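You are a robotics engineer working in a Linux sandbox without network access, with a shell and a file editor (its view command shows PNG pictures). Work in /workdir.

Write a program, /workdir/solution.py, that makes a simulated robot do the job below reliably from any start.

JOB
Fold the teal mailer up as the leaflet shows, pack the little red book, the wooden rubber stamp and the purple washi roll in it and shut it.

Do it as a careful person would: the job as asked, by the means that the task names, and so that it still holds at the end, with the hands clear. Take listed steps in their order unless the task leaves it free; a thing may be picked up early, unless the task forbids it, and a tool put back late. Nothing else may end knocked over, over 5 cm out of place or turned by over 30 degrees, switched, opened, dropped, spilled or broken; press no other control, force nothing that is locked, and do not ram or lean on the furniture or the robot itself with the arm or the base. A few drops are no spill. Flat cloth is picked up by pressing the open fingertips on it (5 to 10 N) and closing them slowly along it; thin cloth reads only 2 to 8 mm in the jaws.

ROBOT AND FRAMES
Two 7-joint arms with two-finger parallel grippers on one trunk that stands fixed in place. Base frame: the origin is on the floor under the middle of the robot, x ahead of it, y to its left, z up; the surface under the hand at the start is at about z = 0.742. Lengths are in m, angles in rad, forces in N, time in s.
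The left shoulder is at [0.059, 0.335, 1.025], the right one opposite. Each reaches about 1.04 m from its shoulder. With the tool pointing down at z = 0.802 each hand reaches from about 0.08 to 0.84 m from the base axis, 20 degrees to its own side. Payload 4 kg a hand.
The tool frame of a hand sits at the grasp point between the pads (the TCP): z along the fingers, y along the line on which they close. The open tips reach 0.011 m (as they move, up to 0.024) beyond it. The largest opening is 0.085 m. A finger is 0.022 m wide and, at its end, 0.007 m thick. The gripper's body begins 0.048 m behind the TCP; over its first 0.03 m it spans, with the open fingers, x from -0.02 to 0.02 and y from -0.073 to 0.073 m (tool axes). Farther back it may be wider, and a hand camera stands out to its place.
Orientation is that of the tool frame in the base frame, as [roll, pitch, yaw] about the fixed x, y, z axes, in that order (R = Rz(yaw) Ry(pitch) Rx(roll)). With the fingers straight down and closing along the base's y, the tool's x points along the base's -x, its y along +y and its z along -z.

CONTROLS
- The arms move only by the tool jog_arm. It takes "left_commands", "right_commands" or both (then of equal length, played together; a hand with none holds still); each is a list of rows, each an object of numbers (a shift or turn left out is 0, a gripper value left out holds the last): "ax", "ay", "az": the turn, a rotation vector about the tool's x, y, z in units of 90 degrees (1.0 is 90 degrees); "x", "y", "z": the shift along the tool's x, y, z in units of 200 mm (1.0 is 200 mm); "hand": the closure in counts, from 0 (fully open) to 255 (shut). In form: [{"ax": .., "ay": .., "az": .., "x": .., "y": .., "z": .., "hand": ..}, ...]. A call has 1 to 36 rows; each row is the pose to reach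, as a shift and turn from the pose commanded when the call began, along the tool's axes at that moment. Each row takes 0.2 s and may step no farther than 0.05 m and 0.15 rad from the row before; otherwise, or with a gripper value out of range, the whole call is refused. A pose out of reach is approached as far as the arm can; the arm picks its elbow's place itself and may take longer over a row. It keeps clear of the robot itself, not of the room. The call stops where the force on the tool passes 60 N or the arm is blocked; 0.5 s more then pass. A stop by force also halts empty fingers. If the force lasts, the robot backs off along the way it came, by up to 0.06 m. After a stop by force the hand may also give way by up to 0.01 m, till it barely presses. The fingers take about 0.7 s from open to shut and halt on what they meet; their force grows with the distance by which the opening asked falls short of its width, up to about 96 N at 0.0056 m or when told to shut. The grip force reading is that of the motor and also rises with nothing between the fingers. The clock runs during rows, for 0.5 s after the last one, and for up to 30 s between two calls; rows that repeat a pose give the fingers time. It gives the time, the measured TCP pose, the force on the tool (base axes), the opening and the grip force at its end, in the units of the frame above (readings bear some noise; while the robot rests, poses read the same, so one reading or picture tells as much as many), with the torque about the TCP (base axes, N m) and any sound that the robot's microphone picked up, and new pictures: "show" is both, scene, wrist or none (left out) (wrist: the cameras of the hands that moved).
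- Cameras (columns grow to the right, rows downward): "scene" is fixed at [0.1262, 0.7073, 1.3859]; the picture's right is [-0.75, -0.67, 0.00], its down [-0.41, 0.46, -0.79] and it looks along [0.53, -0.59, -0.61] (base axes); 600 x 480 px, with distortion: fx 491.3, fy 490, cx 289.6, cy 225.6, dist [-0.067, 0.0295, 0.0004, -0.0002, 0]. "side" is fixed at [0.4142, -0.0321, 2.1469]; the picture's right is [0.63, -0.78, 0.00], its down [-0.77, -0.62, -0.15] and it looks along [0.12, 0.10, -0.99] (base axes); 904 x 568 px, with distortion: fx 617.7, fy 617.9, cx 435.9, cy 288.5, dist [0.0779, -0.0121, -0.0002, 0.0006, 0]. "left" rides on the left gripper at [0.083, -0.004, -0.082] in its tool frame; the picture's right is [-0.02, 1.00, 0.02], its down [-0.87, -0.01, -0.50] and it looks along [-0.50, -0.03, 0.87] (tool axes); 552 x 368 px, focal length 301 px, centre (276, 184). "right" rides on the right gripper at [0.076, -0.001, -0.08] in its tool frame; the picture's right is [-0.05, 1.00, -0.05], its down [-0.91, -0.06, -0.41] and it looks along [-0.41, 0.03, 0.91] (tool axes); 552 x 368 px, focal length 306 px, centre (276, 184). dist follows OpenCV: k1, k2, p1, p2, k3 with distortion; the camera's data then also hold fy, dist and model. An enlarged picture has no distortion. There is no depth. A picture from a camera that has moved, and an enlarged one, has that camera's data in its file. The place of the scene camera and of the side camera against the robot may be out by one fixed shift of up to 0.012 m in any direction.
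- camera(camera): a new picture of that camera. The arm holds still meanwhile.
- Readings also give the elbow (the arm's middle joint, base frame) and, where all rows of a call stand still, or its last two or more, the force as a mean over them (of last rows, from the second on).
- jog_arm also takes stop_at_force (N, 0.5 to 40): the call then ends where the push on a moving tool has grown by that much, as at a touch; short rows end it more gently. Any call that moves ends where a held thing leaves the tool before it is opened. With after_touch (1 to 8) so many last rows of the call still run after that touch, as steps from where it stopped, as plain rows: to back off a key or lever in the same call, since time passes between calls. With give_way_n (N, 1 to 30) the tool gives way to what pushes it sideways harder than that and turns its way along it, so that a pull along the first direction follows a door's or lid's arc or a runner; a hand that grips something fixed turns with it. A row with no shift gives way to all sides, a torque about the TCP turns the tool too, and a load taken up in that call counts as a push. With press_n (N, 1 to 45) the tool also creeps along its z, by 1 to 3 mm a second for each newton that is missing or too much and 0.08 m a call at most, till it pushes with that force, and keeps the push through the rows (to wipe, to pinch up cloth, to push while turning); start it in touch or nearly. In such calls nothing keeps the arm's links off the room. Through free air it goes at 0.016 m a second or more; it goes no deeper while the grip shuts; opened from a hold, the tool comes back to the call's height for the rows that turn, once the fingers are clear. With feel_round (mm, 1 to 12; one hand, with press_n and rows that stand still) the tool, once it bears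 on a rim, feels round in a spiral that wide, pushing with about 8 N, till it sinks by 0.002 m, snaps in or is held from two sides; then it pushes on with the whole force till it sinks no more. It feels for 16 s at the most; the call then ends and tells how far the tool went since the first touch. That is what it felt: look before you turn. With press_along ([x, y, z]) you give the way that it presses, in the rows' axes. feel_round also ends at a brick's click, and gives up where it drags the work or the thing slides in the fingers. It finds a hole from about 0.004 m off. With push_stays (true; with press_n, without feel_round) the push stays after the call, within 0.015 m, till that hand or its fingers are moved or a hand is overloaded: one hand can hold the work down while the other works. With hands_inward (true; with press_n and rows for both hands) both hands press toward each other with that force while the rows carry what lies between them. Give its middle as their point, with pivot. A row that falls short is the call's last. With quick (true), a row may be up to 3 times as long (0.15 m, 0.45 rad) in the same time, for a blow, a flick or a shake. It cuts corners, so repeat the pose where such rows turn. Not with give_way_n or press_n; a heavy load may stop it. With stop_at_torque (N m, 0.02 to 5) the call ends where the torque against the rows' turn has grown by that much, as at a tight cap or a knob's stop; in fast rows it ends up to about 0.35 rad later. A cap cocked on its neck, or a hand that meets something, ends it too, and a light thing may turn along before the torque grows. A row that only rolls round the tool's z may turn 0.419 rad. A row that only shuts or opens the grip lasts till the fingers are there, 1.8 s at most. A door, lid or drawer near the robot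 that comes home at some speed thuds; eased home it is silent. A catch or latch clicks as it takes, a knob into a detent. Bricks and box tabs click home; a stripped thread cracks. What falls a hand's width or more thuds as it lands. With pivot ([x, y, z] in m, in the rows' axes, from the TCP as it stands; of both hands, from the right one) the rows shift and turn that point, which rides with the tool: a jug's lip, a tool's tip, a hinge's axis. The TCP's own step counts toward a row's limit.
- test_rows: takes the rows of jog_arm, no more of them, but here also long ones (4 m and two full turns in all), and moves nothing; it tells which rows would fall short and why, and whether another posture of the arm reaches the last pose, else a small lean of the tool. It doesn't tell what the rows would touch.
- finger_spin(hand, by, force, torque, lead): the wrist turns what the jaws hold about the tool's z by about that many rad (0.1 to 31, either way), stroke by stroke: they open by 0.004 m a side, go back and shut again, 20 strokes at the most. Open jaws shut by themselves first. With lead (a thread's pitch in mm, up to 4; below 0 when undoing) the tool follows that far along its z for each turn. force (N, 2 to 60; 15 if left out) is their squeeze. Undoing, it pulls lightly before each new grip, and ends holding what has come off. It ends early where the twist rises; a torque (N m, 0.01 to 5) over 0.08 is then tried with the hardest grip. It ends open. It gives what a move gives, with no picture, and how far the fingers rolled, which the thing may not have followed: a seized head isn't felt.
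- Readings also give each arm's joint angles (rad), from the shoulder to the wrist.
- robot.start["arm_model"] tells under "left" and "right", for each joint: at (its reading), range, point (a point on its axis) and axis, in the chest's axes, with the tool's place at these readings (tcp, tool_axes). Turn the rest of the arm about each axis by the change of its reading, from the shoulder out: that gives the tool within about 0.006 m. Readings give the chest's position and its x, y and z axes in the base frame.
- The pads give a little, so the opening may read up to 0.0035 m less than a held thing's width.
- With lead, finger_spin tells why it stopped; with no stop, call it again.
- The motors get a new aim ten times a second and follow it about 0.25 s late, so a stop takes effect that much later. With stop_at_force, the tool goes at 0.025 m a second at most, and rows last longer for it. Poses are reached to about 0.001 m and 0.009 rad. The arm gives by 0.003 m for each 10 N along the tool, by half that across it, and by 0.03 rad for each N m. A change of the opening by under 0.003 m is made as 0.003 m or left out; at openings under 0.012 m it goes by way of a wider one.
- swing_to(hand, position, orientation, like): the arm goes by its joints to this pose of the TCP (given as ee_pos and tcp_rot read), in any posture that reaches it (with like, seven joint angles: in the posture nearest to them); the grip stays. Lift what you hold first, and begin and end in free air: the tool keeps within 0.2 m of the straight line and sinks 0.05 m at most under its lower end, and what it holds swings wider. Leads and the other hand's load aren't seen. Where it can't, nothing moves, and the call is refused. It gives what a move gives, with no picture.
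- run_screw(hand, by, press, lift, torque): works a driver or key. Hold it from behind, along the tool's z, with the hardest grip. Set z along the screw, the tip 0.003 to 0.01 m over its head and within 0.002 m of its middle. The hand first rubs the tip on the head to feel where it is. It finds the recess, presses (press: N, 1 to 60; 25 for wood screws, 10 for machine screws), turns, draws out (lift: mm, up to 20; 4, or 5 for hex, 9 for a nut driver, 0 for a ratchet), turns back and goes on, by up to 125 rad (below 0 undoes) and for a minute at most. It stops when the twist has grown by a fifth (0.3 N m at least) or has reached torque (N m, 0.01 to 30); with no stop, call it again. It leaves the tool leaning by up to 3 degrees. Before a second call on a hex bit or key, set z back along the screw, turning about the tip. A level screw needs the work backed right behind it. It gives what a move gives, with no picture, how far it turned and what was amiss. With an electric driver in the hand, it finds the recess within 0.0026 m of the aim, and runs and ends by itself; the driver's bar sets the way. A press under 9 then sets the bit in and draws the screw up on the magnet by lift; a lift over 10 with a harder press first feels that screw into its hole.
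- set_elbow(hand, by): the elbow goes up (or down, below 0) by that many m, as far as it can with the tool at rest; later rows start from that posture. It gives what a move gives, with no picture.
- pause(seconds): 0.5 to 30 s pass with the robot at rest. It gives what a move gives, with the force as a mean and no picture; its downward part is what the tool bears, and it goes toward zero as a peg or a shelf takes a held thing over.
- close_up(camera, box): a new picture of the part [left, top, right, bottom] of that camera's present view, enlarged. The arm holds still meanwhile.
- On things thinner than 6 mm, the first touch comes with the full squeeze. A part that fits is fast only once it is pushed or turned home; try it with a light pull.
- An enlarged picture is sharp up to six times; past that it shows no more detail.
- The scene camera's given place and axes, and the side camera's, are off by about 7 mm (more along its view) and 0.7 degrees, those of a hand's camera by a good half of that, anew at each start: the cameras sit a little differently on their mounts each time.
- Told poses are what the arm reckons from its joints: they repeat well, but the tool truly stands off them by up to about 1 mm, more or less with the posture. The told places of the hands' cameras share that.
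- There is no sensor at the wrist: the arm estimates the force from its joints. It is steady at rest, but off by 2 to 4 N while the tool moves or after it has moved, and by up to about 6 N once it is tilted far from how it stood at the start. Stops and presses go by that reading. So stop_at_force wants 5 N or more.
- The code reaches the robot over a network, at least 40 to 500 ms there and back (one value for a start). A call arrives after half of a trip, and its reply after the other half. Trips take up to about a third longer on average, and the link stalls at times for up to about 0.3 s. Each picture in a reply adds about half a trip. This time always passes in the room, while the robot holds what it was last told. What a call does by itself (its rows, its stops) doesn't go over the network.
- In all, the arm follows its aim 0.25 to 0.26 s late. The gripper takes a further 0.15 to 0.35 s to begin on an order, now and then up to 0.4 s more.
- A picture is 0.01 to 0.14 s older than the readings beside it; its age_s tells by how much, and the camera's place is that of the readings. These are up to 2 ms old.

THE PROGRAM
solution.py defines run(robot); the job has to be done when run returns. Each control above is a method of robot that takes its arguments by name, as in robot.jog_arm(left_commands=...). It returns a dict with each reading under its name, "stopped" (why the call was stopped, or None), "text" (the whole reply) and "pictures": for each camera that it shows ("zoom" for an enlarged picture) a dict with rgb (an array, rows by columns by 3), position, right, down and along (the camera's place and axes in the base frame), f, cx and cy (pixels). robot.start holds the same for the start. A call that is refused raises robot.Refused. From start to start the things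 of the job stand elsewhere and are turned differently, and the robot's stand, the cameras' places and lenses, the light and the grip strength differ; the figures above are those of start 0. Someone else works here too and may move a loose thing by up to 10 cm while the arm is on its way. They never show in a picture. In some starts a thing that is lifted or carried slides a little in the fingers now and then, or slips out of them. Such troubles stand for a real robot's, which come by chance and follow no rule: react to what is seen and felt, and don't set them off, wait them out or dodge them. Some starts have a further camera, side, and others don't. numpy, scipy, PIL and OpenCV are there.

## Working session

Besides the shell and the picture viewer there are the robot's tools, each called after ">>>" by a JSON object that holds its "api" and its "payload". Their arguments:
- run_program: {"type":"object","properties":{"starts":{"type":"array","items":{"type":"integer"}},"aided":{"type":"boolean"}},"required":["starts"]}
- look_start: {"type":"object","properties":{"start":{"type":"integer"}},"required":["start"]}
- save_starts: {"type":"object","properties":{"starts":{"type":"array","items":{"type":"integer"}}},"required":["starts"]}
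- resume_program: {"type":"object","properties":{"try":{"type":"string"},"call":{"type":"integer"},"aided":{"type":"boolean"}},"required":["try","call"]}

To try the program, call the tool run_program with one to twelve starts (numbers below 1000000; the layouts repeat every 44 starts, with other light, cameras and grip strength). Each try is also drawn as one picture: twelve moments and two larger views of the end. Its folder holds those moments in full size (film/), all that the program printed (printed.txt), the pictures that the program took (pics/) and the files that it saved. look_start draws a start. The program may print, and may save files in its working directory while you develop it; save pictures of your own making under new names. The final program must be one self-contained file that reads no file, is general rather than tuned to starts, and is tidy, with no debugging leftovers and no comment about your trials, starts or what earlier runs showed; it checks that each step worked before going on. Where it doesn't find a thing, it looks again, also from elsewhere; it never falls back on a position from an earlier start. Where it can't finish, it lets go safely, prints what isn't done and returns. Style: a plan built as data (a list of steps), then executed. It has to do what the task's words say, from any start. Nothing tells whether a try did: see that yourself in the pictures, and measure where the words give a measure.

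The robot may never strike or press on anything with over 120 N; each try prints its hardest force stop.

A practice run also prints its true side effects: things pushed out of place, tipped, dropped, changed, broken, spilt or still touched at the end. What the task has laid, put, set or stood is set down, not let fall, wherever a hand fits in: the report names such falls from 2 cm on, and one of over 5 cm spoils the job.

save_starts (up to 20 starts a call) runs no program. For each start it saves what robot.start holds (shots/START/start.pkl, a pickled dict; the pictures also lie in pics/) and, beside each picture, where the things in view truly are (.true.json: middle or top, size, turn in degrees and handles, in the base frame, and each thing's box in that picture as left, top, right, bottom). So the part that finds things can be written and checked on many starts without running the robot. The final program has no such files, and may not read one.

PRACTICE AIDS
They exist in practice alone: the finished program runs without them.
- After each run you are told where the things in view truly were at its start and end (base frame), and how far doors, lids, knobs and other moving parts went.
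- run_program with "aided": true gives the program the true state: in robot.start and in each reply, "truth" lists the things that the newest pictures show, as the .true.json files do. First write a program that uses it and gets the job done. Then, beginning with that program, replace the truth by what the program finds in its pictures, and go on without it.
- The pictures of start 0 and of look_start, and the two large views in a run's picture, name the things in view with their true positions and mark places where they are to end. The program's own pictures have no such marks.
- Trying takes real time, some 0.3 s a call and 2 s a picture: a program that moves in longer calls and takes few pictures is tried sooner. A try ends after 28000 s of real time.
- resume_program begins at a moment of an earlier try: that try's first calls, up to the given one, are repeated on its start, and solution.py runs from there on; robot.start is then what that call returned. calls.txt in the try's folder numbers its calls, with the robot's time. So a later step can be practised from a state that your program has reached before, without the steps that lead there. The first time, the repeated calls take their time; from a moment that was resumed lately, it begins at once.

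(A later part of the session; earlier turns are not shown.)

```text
truly, parts that move: teal mailer back wall turns from 90 (shut) to 0 (open) degrees: -0 at the start, -0 to 163.1 on the way, 90.8 at the end; teal mailer front wall turns from 90 (shut) to 0 (open) degrees: 0 at the start, 0 to 161.6 on the way, 89.4 at the end; teal mailer right outer wall turns from 90 (shut) to 0 (open) degrees: -0 at the start, -0 to 90.4 on the way, 89.6 at the end; teal mailer left outer wall turns from 90 (shut) to 0 (open) degrees: -0 at the start, -0 to 90.3 on the way, 89.6 at the end; teal mailer right back ear turns from 90 (shut) to 0 (open) degrees: 0 at the start, -78.8 to 160.9 on the way, 89.5 at the end; teal mailer right front ear turns from 90 (shut) to 0 (open) degrees: -0 at the start, -78.9 to 172 on the way, 89.5 at the end; teal mailer left back ear turns from 90 (shut) to 0 (open) degrees: 0 at the start, -78.8 to 164 on the way, 89.5 at the end; teal mailer left front ear turns from 90 (shut) to 0 (open) degrees: -0 at the start, -78.9 to 171.9 on the way, 89.5 at the end
The mailer is folded, packed and shut.

start 2039: the program ran to its end; ended at 727 s after 393 calls; force stops 0; side effects: none; picture: runs/078_start2039/film.png
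truly, at the start (base frame, m): teal mailer middle [0.433, 0.219, 0.745], turned -113.0 degrees; little red book middle [0.491, -0.195, 0.757], turned -137.0 degrees; teal mailer inside top [0.436, 0.217, 0.746], turned -113.0 degrees; wooden rubber stamp middle [0.404, -0.219, 0.758], turned 100.0 degrees; purple washi roll middle [0.323, -0.184, 0.757], turned -97.0 degrees; teal mailer back wall middle [0.521, 0.181, 0.745], turned to -0.0 degrees (shut 90.0, open 0.0); teal mailer left back ear middle [0.567, 0.293, 0.745], turned to 0.0 degrees (shut 90.0, open 0.0); teal mailer left outer wall middle [0.486, 0.343, 0.745], turned to -0.0 degrees (shut 90.0, open 0.0); teal mailer lid middle [0.607, 0.144, 0.745], turned to -0.0 degrees (shut 90.0, open 0.0); teal mailer right back ear middle [0.471, 0.07, 0.745], turned to 0.0 degrees (shut 90.0, open 0.0); teal mailer front wall middle [0.345, 0.257, 0.745], turned to 0.0 degrees (shut 90.0, open 0.0); teal mailer left lid wing middle [0.652, 0.249, 0.745], turned to 0.0 degrees (shut 90.0, open 0.0); teal mailer left wall top middle [0.502, 0.38, 0.745], turned to 0.0 degrees (shut 90.0, open 0.0); teal mailer right outer wall middle [0.379, 0.095, 0.745], turned to -0.0 degrees (shut 90.0, open 0.0); teal mailer left front ear middle [0.394, 0.368, 0.745], turned to -0.0 degrees (shut 90.0, open 0.0); teal mailer right lid wing middle [0.561, 0.039, 0.745], turned to 0.0 degrees (shut 90.0, open 0.0)
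truly, at the end (base frame, m): teal mailer middle [0.504, 0.2, 0.745], turned -89.0 degrees; little red book middle [0.511, 0.248, 0.754], turned -2.0 degrees; teal mailer inside top [0.508, 0.2, 0.746], turned -89.0 degrees; wooden rubber stamp middle [0.482, 0.175, 0.755], turned 91.0 degrees; purple washi roll middle [0.537, 0.172, 0.754], turned -66.0 degrees; teal mailer left wall top middle [0.502, 0.296, 0.818], turned to 87.0 degrees (shut 90.0, open 0.0); teal mailer right wall top middle [0.505, 0.105, 0.818], turned to 85.7 degrees (shut 90.0, open 0.0); teal mailer left lid wing middle [0.503, 0.286, 0.79], turned to 92.3 degrees (shut 90.0, open 0.0); teal mailer lid middle [0.504, 0.2, 0.817], turned to 89.9 degrees (shut 90.0, open 0.0); teal mailer left front ear middle [0.469, 0.295, 0.78], turned to 89.5 degrees (shut 90.0, open 0.0); teal mailer right back ear middle [0.537, 0.106, 0.78], turned to 89.5 degrees (shut 90.0, open 0.0); teal mailer left inner wall middle [0.502, 0.292, 0.782], turned to 92.4 degrees (shut 90.0, open 0.0); teal mailer left outer wall middle [0.502, 0.299, 0.782], turned to 89.6 degrees (shut 90.0, open 0.0); teal mailer right outer wall middle [0.505, 0.102, 0.782], turned to 89.6 degrees (shut 90.0, open 0.0); teal mailer right lid wing middle [0.506, 0.115, 0.79], turned to 94.3 degrees (shut 90.0, open 0.0); teal mailer left back ear middle [0.534, 0.296, 0.78], turned to 89.5 degrees (shut 90.0, open 0.0)
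truly, parts that move: teal mailer back wall turns from 90 (shut) to 0 (open) degrees: -0 at the start, -0 to 162.1 on the way, 90.8 at the end; teal mailer left back ear turns from 90 (shut) to 0 (open) degrees: 0 at the start, -76.2 to 165.6 on the way, 89.5 at the end; teal mailer left outer wall turns from 90 (shut) to 0 (open) degrees: -0 at the start, -0 to 90.4 on the way, 89.6 at the end; teal mailer lid turns from 90 (shut) to 0 (open) degrees: -0 at the start, -24.4 to 91.5 on the way, 89.9 at the end; teal mailer right back ear turns from 90 (shut) to 0 (open) degrees: 0 at the start, -76.2 to 160.7 on the way, 89.5 at the end; teal mailer front wall turns from 90 (shut) to 0 (open) degrees: 0 at the start, 0 to 161.8 on the way, 89.4 at the end; teal mailer left lid wing turns from 90 (shut) to 0 (open) degrees: 0 at the start, 0 to 158.5 on the way, 92.3 at the end; teal mailer left wall top turns from 90 (shut) to 0 (open) degrees: 0 at the start, 0 to 99.1 on the way, 87 at the end
The mailer is folded, packed and shut.

start 2040: the program ran to its end; ended at 802 s after 387 calls; force stops 0; side effects: none; picture: runs/078_start2040/film.png
truly, at the start (base frame, m): teal mailer middle [0.496, 0.224, 0.745], turned -95.0 degrees; little red book middle [0.649, -0.167, 0.757], turned -172.0 degrees; teal mailer inside top [0.5, 0.224, 0.746], turned -95.0 degrees; wooden rubber stamp middle [0.567, -0.193, 0.758], turned 50.0 degrees; purple washi roll middle [0.487, -0.179, 0.758], turned -75.0 degrees; order board middle [0.565, -0.174, 0.75], turned -80.0 degrees; teal mailer front wall middle [0.402, 0.233, 0.745], turned to 0.0 degrees (shut 90.0, open 0.0); teal mailer back wall middle [0.592, 0.216, 0.745], turned to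 -0.0 degrees (shut 90.0, open 0.0); teal mailer left outer wall middle [0.509, 0.359, 0.745], turned to -0.0 degrees (shut 90.0, open 0.0); teal mailer left front ear middle [0.414, 0.354, 0.745], turned to -0.0 degrees (shut 90.0, open 0.0); teal mailer left back ear middle [0.601, 0.337, 0.745], turned to 0.0 degrees (shut 90.0, open 0.0); teal mailer left wall top middle [0.512, 0.399, 0.745], turned to 0.0 degrees (shut 90.0, open 0.0); teal mailer right outer wall middle [0.484, 0.09, 0.745], turned to -0.0 degrees (shut 90.0, open 0.0); teal mailer right front ear middle [0.392, 0.112, 0.745], turned to -0.0 degrees (shut 90.0, open 0.0); teal mailer right back ear middle [0.579, 0.095, 0.745], turned to 0.0 degrees (shut 90.0, open 0.0); teal mailer right inner wall middle [0.477, 0.011, 0.745], turned to 0.0 degrees (shut 90.0, open 0.0)
truly, at the end (base frame, m): teal mailer middle [0.499, 0.202, 0.745], turned -90.0 degrees; little red book middle [0.501, 0.252, 0.755], turned -1.0 degrees; teal mailer inside top [0.503, 0.202, 0.746], turned -90.0 degrees; wooden rubber stamp middle [0.47, 0.174, 0.755], turned 91.0 degrees; purple washi roll middle [0.525, 0.171, 0.755], turned -44.0 degrees; teal mailer left wall top middle [0.499, 0.297, 0.818], turned to 90.4 degrees (shut 90.0, open 0.0); teal mailer right wall top middle [0.5, 0.106, 0.818], turned to 88.3 degrees (shut 90.0, open 0.0); teal mailer left lid wing middle [0.5, 0.287, 0.788], turned to 93.1 degrees (shut 90.0, open 0.0); teal mailer lid middle [0.5, 0.202, 0.816], turned to 91.5 degrees (shut 90.0, open 0.0); teal mailer left front ear middle [0.466, 0.296, 0.78], turned to 89.5 degrees (shut 90.0, open 0.0); teal mailer right back ear middle [0.532, 0.107, 0.78], turned to 89.5 degrees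 (shut 90.0, open 0.0); teal mailer left inner wall middle [0.499, 0.293, 0.782], turned to 89.0 degrees (shut 90.0, open 0.0); teal mailer left outer wall middle [0.499, 0.3, 0.782], turned to 89.6 degrees (shut 90.0, open 0.0); teal mailer right outer wall middle [0.5, 0.103, 0.782], turned to 89.6 degrees (shut 90.0, open 0.0); teal mailer right lid wing middle [0.501, 0.115, 0.788], turned to 92.0 degrees (shut 90.0, open 0.0); teal mailer right inner wall middle [0.5, 0.11, 0.782], turned to 91.2 degrees (shut 90.0, open 0.0)
truly, parts that move: teal mailer front wall turns from 90 (shut) to 0 (open) degrees: 0 at the start, 0 to 161.6 on the way, 89.4 at the end; teal mailer back wall turns from 90 (shut) to 0 (open) degrees: -0 at the start, -0 to 163 on the way, 90.8 at the end; teal mailer left outer wall turns from 90 (shut) to 0 (open) degrees: -0 at the start, -0 to 90.4 on the way, 89.6 at the end; teal mailer left front ear turns from 90 (shut) to 0 (open) degrees: -0 at the start, -78.9 to 171.9 on the way, 89.5 at the end; teal mailer left back ear turns from 90 (shut) to 0 (open) degrees: 0 at the start, -78.8 to 163.4 on the way, 89.5 at the end; teal mailer left wall top turns from 90 (shut) to 0 (open) degrees: 0 at the start, 0 to 99.2 on the way, 90.4 at the end; teal mailer right outer wall turns from 90 (shut) to 0 (open) degrees: -0 at the start, -0 to 90.4 on the way, 89.6 at the end; teal mailer right front ear turns from 90 (shut) to 0 (open) degrees: -0 at the start, -78.9 to 171.9 on the way, 89.5 at the end
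The mailer is folded, packed and shut.

start 2041: the program ran to its end; ended at 844 s after 403 calls; force stops 0; side effects: none; picture: runs/078_start2041/film.png
truly, at the start (base frame, m): teal mailer middle [0.342, 0.246, 0.737], turned -99.0 degrees; little red book middle [0.489, -0.152, 0.749], turned -51.0 degrees; teal mailer inside top [0.346, 0.246, 0.738], turned -99.0 degrees; wooden rubber stamp middle [0.403, -0.179, 0.75], turned 101.0 degrees; purple washi roll middle [0.338, -0.152, 0.75], turned 165.0 degrees; order board middle [0.407, -0.154, 0.742], turned -88.0 degrees; teal mailer left lid wing middle [0.546, 0.331, 0.737], turned to 0.0 degrees (shut 90.0, open 0.0); folded red t-shirt middle [0.642, -0.34, 0.765]; teal mailer left back ear middle [0.453, 0.353, 0.737], turned to 0.0 degrees (shut 90.0, open 0.0); folded red t-shirt middle [0.641, -0.332, 0.745]; teal mailer lid middle [0.529, 0.218, 0.737], turned to -0.0 degrees (shut 90.0, open 0.0); teal mailer back wall middle [0.437, 0.232, 0.737], turned to -0.0 degrees (shut 90.0, open 0.0); teal mailer tuck flap middle [0.618, 0.205, 0.737], turned to -0.0 degrees (shut 90.0, open 0.0); teal mailer left outer wall middle [0.362, 0.38, 0.737], turned to -0.0 degrees (shut 90.0, open 0.0); teal mailer left wall top middle [0.368, 0.419, 0.737], turned to 0.0 degrees (shut 90.0, open 0.0); teal mailer left inner wall middle [0.374, 0.458, 0.737], turned to 0.0 degrees (shut 90.0, open 0.0)
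truly, at the end (base frame, m): teal mailer middle [0.515, 0.192, 0.737], turned -89.0 degrees; little red book middle [0.521, 0.236, 0.746], turned -2.0 degrees; teal mailer inside top [0.519, 0.192, 0.738], turned -89.0 degrees; wooden rubber stamp middle [0.492, 0.166, 0.747], turned 91.0 degrees; purple washi roll middle [0.544, 0.163, 0.747], turned -164.0 degrees; teal mailer left wall top middle [0.514, 0.287, 0.81], turned to 88.4 degrees (shut 90.0, open 0.0); teal mailer right wall top middle [0.516, 0.097, 0.81], turned to 85.7 degrees (shut 90.0, open 0.0); teal mailer left lid wing middle [0.516, 0.278, 0.78], turned to 93.2 degrees (shut 90.0, open 0.0); teal mailer lid middle [0.515, 0.192, 0.807], turned to 91.5 degrees (shut 90.0, open 0.0); teal mailer right back ear middle [0.548, 0.097, 0.771], turned to 89.5 degrees (shut 90.0, open 0.0); teal mailer left front ear middle [0.481, 0.287, 0.772], turned to 89.6 degrees (shut 90.0, open 0.0); teal mailer left inner wall middle [0.514, 0.283, 0.774], turned to 91.0 degrees (shut 90.0, open 0.0); teal mailer left outer wall middle [0.514, 0.291, 0.773], turned to 89.6 degrees (shut 90.0, open 0.0); teal mailer right outer wall middle [0.516, 0.094, 0.773], turned to 89.6 degrees (shut 90.0, open 0.0); teal mailer right lid wing middle [0.517, 0.106, 0.78], turned to 92.7 degrees (shut 90.0, open 0.0); teal mailer right inner wall middle [0.516, 0.101, 0.774], turned to 93.7 degrees (shut 90.0, open 0.0)
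truly, parts that move: teal mailer left lid wing turns from 90 (shut) to 0 (open) degrees: 0 at the start, 0 to 158.9 on the way, 93.2 at the end; teal mailer left back ear turns from 90 (shut) to 0 (open) degrees: 0 at the start, -78.8 to 167.5 on the way, 89.6 at the end; teal mailer lid turns from 90 (shut) to 0 (open) degrees: -0 at the start, -26.2 to 91.5 on the way, 91.5 at the end; teal mailer back wall turns from 90 (shut) to 0 (open) degrees: -0 at the start, -0 to 163 on the way, 90.8 at the end; teal mailer tuck flap turns from 90 (shut) to 0 (open) degrees: -0 at the start, -0.4 to 121.1 on the way, 88.1 at the end; teal mailer left outer wall turns from 90 (shut) to 0 (open) degrees: -0 at the start, -0 to 90.4 on the way, 89.6 at the end; teal mailer left wall top turns from 90 (shut) to 0 (open) degrees: 0 at the start, 0 to 99.2 on the way, 88.4 at the end; teal mailer left inner wall turns from 90 (shut) to 0 (open) degrees: 0 at the start, 0 to 106 on the way, 91 at the end
The mailer is folded, packed and shut.

start 2042: the program ran to its end; ended at 712 s after 398 calls; force stops 0; side effects: none; picture: runs/078_start2042/film.png
truly, at the start (base frame, m): teal mailer middle [0.576, 0.203, 0.75], turned -114.0 degrees; little red book middle [0.661, -0.212, 0.762], turned -91.0 degrees; teal mailer inside top [0.579, 0.201, 0.751], turned -114.0 degrees; wooden rubber stamp middle [0.589, -0.181, 0.763], turned 118.0 degrees; purple washi roll middle [0.515, -0.177, 0.762], turned -175.0 degrees; order board middle [0.587, -0.19, 0.756], turned -94.0 degrees; teal mailer front wall middle [0.488, 0.241, 0.75], turned to 0.0 degrees (shut 90.0, open 0.0); teal mailer right front ear middle [0.441, 0.13, 0.75], turned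 to -0.0 degrees (shut 90.0, open 0.0); teal mailer right outer wall middle [0.521, 0.079, 0.75], turned to -0.0 degrees (shut 90.0, open 0.0); teal mailer right wall top middle [0.505, 0.043, 0.75], turned to 0.0 degrees (shut 90.0, open 0.0); teal mailer left front ear middle [0.538, 0.352, 0.75], turned to -0.0 degrees (shut 90.0, open 0.0); teal mailer back wall middle [0.663, 0.164, 0.75], turned to -0.0 degrees (shut 90.0, open 0.0); teal mailer right inner wall middle [0.489, 0.007, 0.75], turned to 0.0 degrees (shut 90.0, open 0.0); teal mailer left outer wall middle [0.63, 0.327, 0.75], turned to -0.0 degrees (shut 90.0, open 0.0); teal mailer right back ear middle [0.613, 0.054, 0.75], turned to 0.0 degrees (shut 90.0, open 0.0); teal mailer left wall top middle [0.646, 0.363, 0.75], turned to 0.0 degrees (shut 90.0, open 0.0)
truly, at the end (base frame, m): teal mailer middle [0.503, 0.196, 0.75], turned -91.0 degrees; little red book middle [0.506, 0.239, 0.759], turned 178.0 degrees; wooden rubber stamp middle [0.479, 0.169, 0.76], turned -90.0 degrees; purple washi roll middle [0.533, 0.166, 0.759], turned -145.0 degrees; teal mailer left wall top middle [0.505, 0.292, 0.823], turned to 88.5 degrees (shut 90.0, open 0.0); teal mailer right wall top middle [0.502, 0.101, 0.823], turned to 88.6 degrees (shut 90.0, open 0.0); teal mailer left lid wing middle [0.507, 0.282, 0.793], turned to 93.4 degrees (shut 90.0, open 0.0); teal mailer lid middle [0.504, 0.196, 0.82], turned to 91.5 degrees (shut 90.0, open 0.0); teal mailer left front ear middle [0.472, 0.292, 0.785], turned to 89.5 degrees (shut 90.0, open 0.0); teal mailer right back ear middle [0.534, 0.101, 0.784], turned to 89.5 degrees (shut 90.0, open 0.0); teal mailer left inner wall middle [0.505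, 0.288, 0.787], turned to 90.9 degrees (shut 90.0, open 0.0); teal mailer left outer wall middle [0.505, 0.295, 0.786], turned to 89.6 degrees (shut 90.0, open 0.0); teal mailer right outer wall middle [0.502, 0.098, 0.786], turned to 89.6 degrees (shut 90.0, open 0.0); teal mailer right lid wing middle [0.504, 0.111, 0.793], turned to 92.7 degrees (shut 90.0, open 0.0); teal mailer left back ear middle [0.537, 0.291, 0.784], turned to 89.5 degrees (shut 90.0, open 0.0); teal mailer right inner wall middle [0.502, 0.105, 0.787], turned to 90.8 degrees (shut 90.0, open 0.0)
truly, parts that move: teal mailer front wall turns from 90 (shut) to 0 (open) degrees: 0 at the start, 0 to 160.9 on the way, 89.4 at the end; teal mailer right front ear turns from 90 (shut) to 0 (open) degrees: -0 at the start, -76.7 to 171.7 on the way, 89.5 at the end; teal mailer right outer wall turns from 90 (shut) to 0 (open) degrees: -0 at the start, -0 to 90.4 on the way, 89.6 at the end; teal mailer right wall top turns from 90 (shut) to 0 (open) degrees: 0 at the start, -0.4 to 98.8 on the way, 88.6 at the end; teal mailer left front ear turns from 90 (shut) to 0 (open) degrees: -0 at the start, -76.7 to 172 on the way, 89.5 at the end; teal mailer back wall turns from 90 (shut) to 0 (open) degrees: -0 at the start, -0 to 162.7 on the way, 90.9 at the end; teal mailer right inner wall turns from 90 (shut) to 0 (open) degrees: 0 at the start, 0 to 99.4 on the way, 90.8 at the end; teal mailer left outer wall turns from 90 (shut) to 0 (open) degrees: -0 at the start, -0.1 to 90.4 on the way, 89.6 at the end
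The mailer is folded, packed and shut.

start 2043: the program ran to its end; ended at 737 s after 385 calls; force stops 0; side effects: none; picture: runs/078_start2043/film.png
truly, at the start (base frame, m): teal mailer middle [0.447, 0.197, 0.748], turned -101.0 degrees; little red book middle [0.518, -0.193, 0.761], turned 11.0 degrees; teal mailer inside top [0.451, 0.196, 0.749], turned -101.0 degrees; wooden rubber stamp middle [0.434, -0.196, 0.761], turned -85.0 degrees; purple washi roll middle [0.362, -0.186, 0.76], turned -4.0 degrees; teal mailer back wall middle [0.541, 0.179, 0.748], turned to -0.0 degrees (shut 90.0, open 0.0); teal mailer right back ear middle [0.517, 0.06, 0.748], turned to 0.0 degrees (shut 90.0, open 0.0); teal mailer lid middle [0.633, 0.162, 0.748], turned to -0.0 degrees (shut 90.0, open 0.0); teal mailer left back ear middle [0.562, 0.299, 0.748], turned to 0.0 degrees (shut 90.0, open 0.0); teal mailer right outer wall middle [0.422, 0.065, 0.748], turned to -0.0 degrees (shut 90.0, open 0.0); order board middle [0.432, -0.212, 0.754], turned -93.0 degrees; teal mailer left outer wall middle [0.472, 0.33, 0.748], turned to -0.0 degrees (shut 90.0, open 0.0); teal mailer front wall middle [0.353, 0.215, 0.748], turned to 0.0 degrees (shut 90.0, open 0.0); teal mailer right lid wing middle [0.611, 0.05, 0.748], turned to 0.0 degrees (shut 90.0, open 0.0); teal mailer left lid wing middle [0.654, 0.274, 0.748], turned to 0.0 degrees (shut 90.0, open 0.0); teal mailer right wall top middle [0.414, 0.025, 0.748], turned to 0.0 degrees (shut 90.0, open 0.0)
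truly, at the end (base frame, m): teal mailer middle [0.493, 0.197, 0.748], turned -90.0 degrees; little red book middle [0.489, 0.243, 0.757], turned 179.0 degrees; teal mailer inside top [0.497, 0.197, 0.749], turned -90.0 degrees; wooden rubber stamp middle [0.464, 0.171, 0.758], turned -90.0 degrees; purple washi roll middle [0.515, 0.168, 0.757], turned 26.0 degrees; teal mailer left wall top middle [0.493, 0.292, 0.821], turned to 86.7 degrees (shut 90.0, open 0.0); teal mailer right wall top middle [0.493, 0.102, 0.821], turned to 88.3 degrees (shut 90.0, open 0.0); teal mailer left lid wing middle [0.495, 0.283, 0.791], turned to 92.2 degrees (shut 90.0, open 0.0); teal mailer lid middle [0.493, 0.197, 0.819], turned to 91.5 degrees (shut 90.0, open 0.0); teal mailer left front ear middle [0.46, 0.292, 0.783], turned to 89.5 degrees (shut 90.0, open 0.0); teal mailer right back ear middle [0.525, 0.102, 0.783], turned to 89.5 degrees (shut 90.0, open 0.0); teal mailer left inner wall middle [0.493, 0.288, 0.785], turned to 92.8 degrees (shut 90.0, open 0.0); teal mailer left outer wall middle [0.493, 0.295, 0.785], turned to 89.6 degrees (shut 90.0, open 0.0); teal mailer right outer wall middle [0.493, 0.098, 0.785], turned to 89.6 degrees (shut 90.0, open 0.0); teal mailer right lid wing middle [0.495, 0.113, 0.791], turned to 95.9 degrees (shut 90.0, open 0.0); teal mailer right inner wall middle [0.493, 0.105, 0.785], turned to 91.1 degrees (shut 90.0, open 0.0)
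truly, parts that move: teal mailer back wall turns from 90 (shut) to 0 (open) degrees: -0 at the start, -0 to 163.2 on the way, 90.8 at the end; teal mailer right back ear turns from 90 (shut) to 0 (open) degrees: 0 at the start, -78.8 to 165.1 on the way, 89.5 at the end; teal mailer lid turns from 90 (shut) to 0 (open) degrees: -0 at the start, -26.6 to 91.5 on the way, 91.5 at the end; teal mailer left back ear turns from 90 (shut) to 0 (open) degrees: 0 at the start, -78.8 to 167 on the way, 89.5 at the end; teal mailer right outer wall turns from 90 (shut) to 0 (open) degrees: -0 at the start, -0 to 90.4 on the way, 89.6 at the end; teal mailer left outer wall turns from 90 (shut) to 0 (open) degrees: -0 at the start, -0 to 90.4 on the way, 89.6 at the end; teal mailer front wall turns from 90 (shut) to 0 (open) degrees: 0 at the start, 0 to 161.6 on the way, 89.4 at the end; teal mailer right lid wing turns from 90 (shut) to 0 (open) degrees: 0 at the start, 0 to 163.9 on the way, 95.9 at the end
The mailer is folded, packed and shut.

start 2044: the program ran to its end; ended at 664 s after 376 calls; force stops 0; side effects: none; picture: runs/078_start2044/film.png
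truly, at the start (base frame, m): teal mailer middle [0.413, 0.217, 0.748], turned -74.0 degrees; little red book middle [0.537, -0.225, 0.761], turned -95.0 degrees; teal mailer inside top [0.417, 0.218, 0.749], turned -74.0 degrees; wooden rubber stamp middle [0.46, -0.218, 0.761], turned 163.0 degrees; purple washi roll middle [0.389, -0.205, 0.761], turned 3.0 degrees; order board middle [0.46, -0.218, 0.754], turned -95.0 degrees; teal mailer front wall middle [0.322, 0.19, 0.748], turned to 0.0 degrees (shut 90.0, open 0.0); teal mailer back wall middle [0.505, 0.244, 0.748], turned to -0.0 degrees (shut 90.0, open 0.0); folded red t-shirt middle [0.607, -0.434, 0.776]; teal mailer right outer wall middle [0.451, 0.087, 0.748], turned to -0.0 degrees (shut 90.0, open 0.0); teal mailer right inner wall middle [0.473, 0.011, 0.748], turned to 0.0 degrees (shut 90.0, open 0.0); teal mailer right front ear middle [0.357, 0.074, 0.748], turned to -0.0 degrees (shut 90.0, open 0.0); teal mailer right back ear middle [0.538, 0.127, 0.748], turned to 0.0 degrees (shut 90.0, open 0.0); teal mailer left outer wall middle [0.375, 0.346, 0.748], turned to -0.0 degrees (shut 90.0, open 0.0); folded red t-shirt middle [0.614, -0.429, 0.756]; teal mailer right wall top middle [0.462, 0.049, 0.748], turned to 0.0 degrees (shut 90.0, open 0.0)
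truly, at the end (base frame, m): teal mailer middle [0.499, 0.199, 0.748], turned -91.0 degrees; little red book middle [0.503, 0.248, 0.758], turned 177.0 degrees; wooden rubber stamp middle [0.473, 0.172, 0.758], turned -91.0 degrees; purple washi roll middle [0.523, 0.169, 0.758], turned 32.0 degrees; teal mailer left wall top middle [0.5, 0.294, 0.821], turned to 87.6 degrees (shut 90.0, open 0.0); teal mailer right wall top middle [0.497, 0.103, 0.821], turned to 87.1 degrees (shut 90.0, open 0.0); teal mailer left lid wing middle [0.502, 0.285, 0.791], turned to 92.1 degrees (shut 90.0, open 0.0); teal mailer lid middle [0.499, 0.199, 0.819], turned to 91.5 degrees (shut 90.0, open 0.0); teal mailer right back ear middle [0.529, 0.103, 0.783], turned to 89.5 degrees (shut 90.0, open 0.0); teal mailer left front ear middle [0.467, 0.294, 0.783], turned to 89.5 degrees (shut 90.0, open 0.0); teal mailer left inner wall middle [0.5, 0.29, 0.785], turned to 91.8 degrees (shut 90.0, open 0.0); teal mailer left outer wall middle [0.5, 0.297, 0.785], turned to 89.6 degrees (shut 90.0, open 0.0); teal mailer right outer wall middle [0.497, 0.1, 0.785], turned to 89.6 degrees (shut 90.0, open 0.0); teal mailer right lid wing middle [0.499, 0.113, 0.791], turned to 93.8 degrees (shut 90.0, open 0.0); teal mailer right inner wall middle [0.497, 0.107, 0.785], turned to 92.3 degrees (shut 90.0, open 0.0); teal mailer left back ear middle [0.532, 0.293, 0.783], turned to 89.5 degrees (shut 90.0, open 0.0)
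truly, parts that move: teal mailer front wall turns from 90 (shut) to 0 (open) degrees: 0 at the start, 0 to 161.6 on the way, 89.4 at the end; teal mailer back wall turns from 90 (shut) to 0 (open) degrees: -0 at the start, -0 to 163 on the way, 90.8 at the end; teal mailer right outer wall turns from 90 (shut) to 0 (open) degrees: -0 at the start, -0 to 90.4 on the way, 89.6 at the end; teal mailer right inner wall turns from 90 (shut) to 0 (open) degrees: 0 at the start, 0 to 108.4 on the way, 92.3 at the end; teal mailer right front ear turns from 90 (shut) to 0 (open) degrees: -0 at the start, -78.9 to 171.7 on the way, 89.5 at the end; teal mailer right back ear turns from 90 (shut) to 0 (open) degrees: 0 at the start, -78.8 to 161.2 on the way, 89.5 at the end; teal mailer left outer wall turns from 90 (shut) to 0 (open) degrees: -0 at the start, -0 to 90.4 on the way, 89.6 at the end; teal mailer right wall top turns from 90 (shut) to 0 (open) degrees: 0 at the start, -0.4 to 99.2 on the way, 87.1 at the end
The mailer is folded, packed and shut.

start 2045: the program ran to its end; ended at 812 s after 397 calls; force stops 0; side effects: none; picture: runs/078_start2045/film.png
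truly, at the start (base frame, m): teal mailer middle [0.491, 0.26, 0.745], turned -85.0 degrees; little red book middle [0.644, -0.165, 0.757], turned 71.0 degrees; teal mailer inside top [0.495, 0.26, 0.747], turned -85.0 degrees; wooden rubber stamp middle [0.546, -0.128, 0.758], turned 175.0 degrees; purple washi roll middle [0.48, -0.137, 0.757], turned 7.0 degrees; teal mailer left outer wall middle [0.479, 0.394, 0.745], turned to -0.0 degrees (shut 90.0, open 0.0); teal mailer left back ear middle [0.574, 0.389, 0.745], turned to 0.0 degrees (shut 90.0, open 0.0); teal mailer left wall top middle [0.475, 0.434, 0.745], turned to 0.0 degrees (shut 90.0, open 0.0); teal mailer back wall middle [0.587, 0.269, 0.745], turned to -0.0 degrees (shut 90.0, open 0.0); teal mailer left front ear middle [0.387, 0.372, 0.745], turned to -0.0 degrees (shut 90.0, open 0.0); teal mailer left inner wall middle [0.472, 0.473, 0.745], turned to 0.0 degrees (shut 90.0, open 0.0); teal mailer front wall middle [0.397, 0.251, 0.745], turned to 0.0 degrees (shut 90.0, open 0.0); teal mailer left lid wing middle [0.669, 0.391, 0.745], turned to 0.0 degrees (shut 90.0, open 0.0); order board middle [0.558, -0.153, 0.75], turned -88.0 degrees; teal mailer lid middle [0.68, 0.277, 0.745], turned to -0.0 degrees (shut 90.0, open 0.0); teal mailer right inner wall middle [0.511, 0.046, 0.745], turned to 0.0 degrees (shut 90.0, open 0.0)
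truly, at the end (base frame, m): teal mailer middle [0.493, 0.198, 0.745], turned -90.0 degrees; little red book middle [0.494, 0.249, 0.755], turned -2.0 degrees; teal mailer inside top [0.497, 0.198, 0.747], turned -90.0 degrees; wooden rubber stamp middle [0.467, 0.172, 0.755], turned -90.0 degrees; purple washi roll middle [0.519, 0.169, 0.754], turned 37.0 degrees; teal mailer left wall top middle [0.493, 0.293, 0.818], turned to 91.4 degrees (shut 90.0, open 0.0); teal mailer right wall top middle [0.494, 0.103, 0.818], turned to 88.2 degrees (shut 90.0, open 0.0); teal mailer left lid wing middle [0.495, 0.283, 0.789], turned to 94.2 degrees (shut 90.0, open 0.0); teal mailer lid middle [0.494, 0.198, 0.816], turned to 91.5 degrees (shut 90.0, open 0.0); teal mailer left front ear middle [0.46, 0.293, 0.781], turned to 89.5 degrees (shut 90.0, open 0.0); teal mailer right back ear middle [0.526, 0.103, 0.78], turned to 89.5 degrees (shut 90.0, open 0.0); teal mailer left outer wall middle [0.493, 0.296, 0.782], turned to 89.6 degrees (shut 90.0, open 0.0); teal mailer left inner wall middle [0.493, 0.289, 0.782], turned to 88.1 degrees (shut 90.0, open 0.0); teal mailer right outer wall middle [0.494, 0.099, 0.782], turned to 89.6 degrees (shut 90.0, open 0.0); teal mailer right lid wing middle [0.495, 0.112, 0.789], turned to 92.1 degrees (shut 90.0, open 0.0); teal mailer left back ear middle [0.525, 0.293, 0.78], turned to 89.5 degrees (shut 90.0, open 0.0)
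truly, parts that move: teal mailer left outer wall turns from 90 (shut) to 0 (open) degrees: -0 at the start, -0 to 90.4 on the way, 89.6 at the end; teal mailer left back ear turns from 90 (shut) to 0 (open) degrees: 0 at the start, -78.8 to 165 on the way, 89.5 at the end; teal mailer left wall top turns from 90 (shut) to 0 (open) degrees: 0 at the start, 0 to 98.4 on the way, 91.4 at the end; teal mailer back wall turns from 90 (shut) to 0 (open) degrees: -0 at the start, -0 to 163.1 on the way, 90.8 at the end; teal mailer left front ear turns from 90 (shut) to 0 (open) degrees: -0 at the start, -78.4 to 171.1 on the way, 89.5 at the end; teal mailer left inner wall turns from 90 (shut) to 0 (open) degrees: 0 at the start, 0 to 110.7 on the way, 88.1 at the end; teal mailer front wall turns from 90 (shut) to 0 (open) degrees: 0 at the start, 0 to 161.4 on the way, 89.4 at the end; teal mailer left lid wing turns from 90 (shut) to 0 (open) degrees: 0 at the start, -0.3 to 160.8 on the way, 94.2 at the end
The mailer is folded, packed and shut.
```

>>> {"api": "run_program", "payload": {"starts": [2046,2047,2048,2049,2050,2051,2052,2053,2054,2055]}}

```text
start 2046: the program ran to its end; ended at 719 s after 393 calls; force stops 0; side effects: none; picture: runs/079_start2046/film.png
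truly, at the start (base frame, m): teal mailer middle [0.348, 0.25, 0.733], turned -80.0 degrees; little red book middle [0.513, -0.145, 0.745], turned 85.0 degrees; teal mailer inside top [0.352, 0.25, 0.734], turned -80.0 degrees; wooden rubber stamp middle [0.44, -0.14, 0.745], turned -78.0 degrees; purple washi roll middle [0.352, -0.157, 0.745], turned 4.0 degrees; teal mailer back wall middle [0.442, 0.267, 0.733], turned to -0.0 degrees (shut 90.0, open 0.0); teal mailer lid middle [0.535, 0.284, 0.733], turned to -0.0 degrees (shut 90.0, open 0.0); teal mailer right back ear middle [0.463, 0.147, 0.733], turned to 0.0 degrees (shut 90.0, open 0.0); teal mailer left back ear middle [0.419, 0.386, 0.733], turned to 0.0 degrees (shut 90.0, open 0.0); teal mailer right lid wing middle [0.555, 0.172, 0.733], turned to 0.0 degrees (shut 90.0, open 0.0); teal mailer left lid wing middle [0.514, 0.396, 0.733], turned to 0.0 degrees (shut 90.0, open 0.0); teal mailer tuck flap middle [0.623, 0.3, 0.733], turned to -0.0 degrees (shut 90.0, open 0.0); order board middle [0.445, -0.131, 0.738], turned -88.0 degrees; teal mailer right outer wall middle [0.373, 0.117, 0.733], turned to -0.0 degrees (shut 90.0, open 0.0); teal mailer left outer wall middle [0.324, 0.382, 0.733], turned to -0.0 degrees (shut 90.0, open 0.0); teal mailer right wall top middle [0.38, 0.078, 0.733], turned to 0.0 degrees (shut 90.0, open 0.0)
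truly, at the end (base frame, m): teal mailer middle [0.495, 0.198, 0.733], turned -90.0 degrees; little red book middle [0.498, 0.247, 0.743], turned -2.0 degrees; teal mailer inside top [0.499, 0.199, 0.734], turned -90.0 degrees; wooden rubber stamp middle [0.472, 0.172, 0.743], turned -89.0 degrees; purple washi roll middle [0.523, 0.17, 0.743], turned 35.0 degrees; teal mailer left wall top middle [0.494, 0.294, 0.806], turned to 88.0 degrees (shut 90.0, open 0.0); teal mailer right wall top middle [0.496, 0.103, 0.806], turned to 87.0 degrees (shut 90.0, open 0.0); teal mailer left lid wing middle [0.496, 0.284, 0.776], turned to 93.0 degrees (shut 90.0, open 0.0); teal mailer lid middle [0.496, 0.198, 0.803], turned to 91.5 degrees (shut 90.0, open 0.0); teal mailer left front ear middle [0.462, 0.293, 0.768], turned to 89.5 degrees (shut 90.0, open 0.0); teal mailer right back ear middle [0.528, 0.104, 0.767], turned to 89.5 degrees (shut 90.0, open 0.0); teal mailer left inner wall middle [0.494, 0.29, 0.77], turned to 91.4 degrees (shut 90.0, open 0.0); teal mailer left outer wall middle [0.494, 0.297, 0.769], turned to 89.6 degrees (shut 90.0, open 0.0); teal mailer right outer wall middle [0.496, 0.1, 0.769], turned to 89.6 degrees (shut 90.0, open 0.0); teal mailer left back ear middle [0.526, 0.294, 0.767], turned to 89.5 degrees (shut 90.0, open 0.0); teal mailer right lid wing middle [0.498, 0.113, 0.776], turned to 93.1 degrees (shut 90.0, open 0.0)
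truly, parts that move: teal mailer back wall turns from 90 (shut) to 0 (open) degrees: -0 at the start, -0 to 163.3 on the way, 90.8 at the end; teal mailer lid turns from 90 (shut) to 0 (open) degrees: -0 at the start, -26.6 to 91.5 on the way, 91.5 at the end; teal mailer right back ear turns from 90 (shut) to 0 (open) degrees: 0 at the start, -78.8 to 163.8 on the way, 89.5 at the end; teal mailer left back ear turns from 90 (shut) to 0 (open) degrees: 0 at the start, -78.8 to 164.6 on the way, 89.5 at the end; teal mailer right lid wing turns from 90 (shut) to 0 (open) degrees: 0 at the start, 0 to 159.4 on the way, 93.1 at the end; teal mailer left lid wing turns from 90 (shut) to 0 (open) degrees: 0 at the start, -0.1 to 159.3 on the way, 93 at the end; teal mailer tuck flap turns from 90 (shut) to 0 (open) degrees: -0 at the start, -0.1 to 118.9 on the way, 88.2 at the end; teal mailer right outer wall turns from 90 (shut) to 0 (open) degrees: -0 at the start, -0 to 90.4 on the way, 89.6 at the end
The mailer is folded, packed and shut.

start 2047: the program ran to its end; ended at 204 s after 106 calls; force stops 0; side effects: none; picture: runs/079_start2047/film.png
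truly, at the start (base frame, m): teal mailer middle [0.311, 0.249, 0.75], turned -87.0 degrees; little red book middle [0.556, -0.06, 0.762], turned 51.0 degrees; teal mailer inside top [0.315, 0.25, 0.751], turned -87.0 degrees; wooden rubber stamp middle [0.447, -0.069, 0.763], turned 16.0 degrees; purple washi roll middle [0.365, -0.065, 0.763], turned -48.0 degrees; teal mailer lid middle [0.5, 0.258, 0.75], turned to -0.0 degrees (shut 90.0, open 0.0); teal mailer back wall middle [0.406, 0.254, 0.75], turned to -0.0 degrees (shut 90.0, open 0.0); order board middle [0.466, -0.064, 0.756], turned -88.0 degrees; teal mailer left lid wing middle [0.495, 0.372, 0.75], turned to 0.0 degrees (shut 90.0, open 0.0); teal mailer left back ear middle [0.399, 0.375, 0.75], turned to 0.0 degrees (shut 90.0, open 0.0); teal mailer tuck flap middle [0.59, 0.262, 0.75], turned to -0.0 degrees (shut 90.0, open 0.0); teal mailer right lid wing middle [0.505, 0.144, 0.75], turned to 0.0 degrees (shut 90.0, open 0.0); teal mailer right back ear middle [0.41, 0.132, 0.75], turned to 0.0 degrees (shut 90.0, open 0.0); teal mailer left outer wall middle [0.305, 0.384, 0.75], turned to -0.0 degrees (shut 90.0, open 0.0); teal mailer right inner wall middle [0.32, 0.035, 0.75], turned to 0.0 degrees (shut 90.0, open 0.0); teal mailer left wall top middle [0.303, 0.424, 0.75], turned to 0.0 degrees (shut 90.0, open 0.0)
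truly, at the end (base frame, m): teal mailer middle [0.429, 0.29, 0.75], turned -68.0 degrees; little red book middle [0.556, -0.06, 0.762], turned 51.0 degrees; teal mailer inside top [0.433, 0.291, 0.751], turned -68.0 degrees; wooden rubber stamp middle [0.447, -0.069, 0.763], turned 16.0 degrees; purple washi roll middle [0.365, -0.065, 0.763], turned -48.0 degrees; teal mailer right lid wing middle [0.514, 0.201, 0.879], turned to -0.0 degrees (shut 90.0, open 0.0); teal mailer right inner wall middle [0.51, 0.091, 0.75], turned to 0.2 degrees (shut 90.0, open 0.0); teal mailer right wall top middle [0.495, 0.128, 0.75], turned to -0.2 degrees (shut 90.0, open 0.0); teal mailer right back ear middle [0.539, 0.211, 0.787], turned to -44.5 degrees (shut 90.0, open 0.0); teal mailer right outer wall middle [0.48, 0.165, 0.75], turned to 0.0 degrees (shut 90.0, open 0.0); teal mailer right front ear middle [0.396, 0.153, 0.782], turned to -44.7 degrees (shut 90.0, open 0.0); teal mailer left lid wing middle [0.428, 0.413, 0.879], turned to -0.0 degrees (shut 90.0, open 0.0); order board middle [0.466, -0.064, 0.756], turned -88.0 degrees; teal mailer tuck flap middle [0.467, 0.305, 0.969], turned to 0.6 degrees (shut 90.0, open 0.0); teal mailer lid middle [0.471, 0.307, 0.879], turned to -6.5 degrees (shut 90.0, open 0.0); teal mailer left back ear middle [0.453, 0.422, 0.787], turned to -44.5 degrees (shut 90.0, open 0.0)
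truly, parts that move: teal mailer lid turns from 90 (shut) to 0 (open) degrees: -0 at the start, -26.5 to 26.7 on the way, -6.5 at the end; teal mailer back wall turns from 90 (shut) to 0 (open) degrees: -0 at the start, -0 to 163.2 on the way, 98.9 at the end; teal mailer left lid wing turns from 90 (shut) to 0 (open) degrees: 0 at the start, -0.1 to 5.7 on the way, -0 at the end; teal mailer left back ear turns from 90 (shut) to 0 (open) degrees: 0 at the start, -78.8 to 0.1 on the way, -44.5 at the end; teal mailer tuck flap turns from 90 (shut) to 0 (open) degrees: -0 at the start, -0.1 to 0.6 on the way, 0.6 at the end; teal mailer right lid wing turns from 90 (shut) to 0 (open) degrees: 0 at the start, 0 to 0 on the way, -0 at the end; teal mailer right back ear turns from 90 (shut) to 0 (open) degrees: 0 at the start, -78.8 to 0.1 on the way, -44.5 at the end; teal mailer left outer wall turns from 90 (shut) to 0 (open) degrees: -0 at the start, -0 to 0.1 on the way, 0 at the end
Could not crease the back wall: a move fell short: out of reach.
Not done: crease the back wall; take hold of the front wall; draw the mailer out; fold the left ears in; change hands; fold the right ears in; set the back wall upright; raise the right outer wall; roll the right inner wall in; change hands; lean the lid back; raise the left outer wall; roll the left inner wall in; draw the box to the tray; let go of the front wall; pack the book; pack the stamp; pack the washi roll; take hold of the lid; fold the right wing in; change hands; fold the left wing in; fold the tuck flap in; change hands; tuck the flap in; press the lid home.

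start 2048: the program ran to its end; ended at 749 s after 385 calls; force stops 0; side effects: none; picture: runs/079_start2048/film.png
truly, at the start (base frame, m): teal mailer middle [0.406, 0.229, 0.734], turned -57.0 degrees; little red book middle [0.526, -0.213, 0.748], turned 92.0 degrees; teal mailer inside top [0.41, 0.231, 0.736], turned -57.0 degrees; wooden rubber stamp middle [0.453, -0.24, 0.748], turned 51.0 degrees; purple washi roll middle [0.38, -0.222, 0.747], turned 140.0 degrees; order board middle [0.449, -0.225, 0.74], turned -88.0 degrees; folded red t-shirt middle [0.583, -0.413, 0.762]; folded red t-shirt middle [0.589, -0.407, 0.743]; teal mailer right outer wall middle [0.479, 0.115, 0.734], turned to -0.0 degrees (shut 90.0, open 0.0); teal mailer right front ear middle [0.392, 0.076, 0.734], turned to -0.0 degrees (shut 90.0, open 0.0); teal mailer right wall top middle [0.5, 0.082, 0.734], turned to 0.0 degrees (shut 90.0, open 0.0); teal mailer front wall middle [0.326, 0.178, 0.734], turned to 0.0 degrees (shut 90.0, open 0.0); teal mailer right back ear middle [0.551, 0.177, 0.734], turned to 0.0 degrees (shut 90.0, open 0.0); teal mailer right inner wall middle [0.521, 0.049, 0.734], turned to 0.0 degrees (shut 90.0, open 0.0); teal mailer back wall middle [0.487, 0.281, 0.734], turned to -0.0 degrees (shut 90.0, open 0.0); teal mailer right lid wing middle [0.627, 0.234, 0.734], turned to 0.0 degrees (shut 90.0, open 0.0)
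truly, at the end (base frame, m): teal mailer middle [0.502, 0.201, 0.734], turned -90.0 degrees; little red book middle [0.506, 0.251, 0.744], turned -2.0 degrees; teal mailer inside top [0.506, 0.201, 0.736], turned -90.0 degrees; wooden rubber stamp middle [0.479, 0.174, 0.744], turned 90.0 degrees; purple washi roll middle [0.532, 0.171, 0.743], turned 169.0 degrees; teal mailer left wall top middle [0.502, 0.297, 0.807], turned to 86.3 degrees (shut 90.0, open 0.0); teal mailer right wall top middle [0.502, 0.106, 0.807], turned to 86.7 degrees (shut 90.0, open 0.0); teal mailer left lid wing middle [0.503, 0.287, 0.778], turned to 92.7 degrees (shut 90.0, open 0.0); teal mailer lid middle [0.502, 0.201, 0.805], turned to 91.5 degrees (shut 90.0, open 0.0); teal mailer left front ear middle [0.469, 0.296, 0.77], turned to 89.5 degrees (shut 90.0, open 0.0); teal mailer right back ear middle [0.534, 0.106, 0.769], turned to 89.5 degrees (shut 90.0, open 0.0); teal mailer left inner wall middle [0.502, 0.293, 0.772], turned to 93.1 degrees (shut 90.0, open 0.0); teal mailer left outer wall middle [0.502, 0.3, 0.771], turned to 89.6 degrees (shut 90.0, open 0.0); teal mailer right outer wall middle [0.502, 0.103, 0.771], turned to 89.6 degrees (shut 90.0, open 0.0); teal mailer right lid wing middle [0.504, 0.116, 0.778], turned to 93.6 degrees (shut 90.0, open 0.0); teal mailer left back ear middle [0.534, 0.296, 0.769], turned to 89.5 degrees (shut 90.0, open 0.0)
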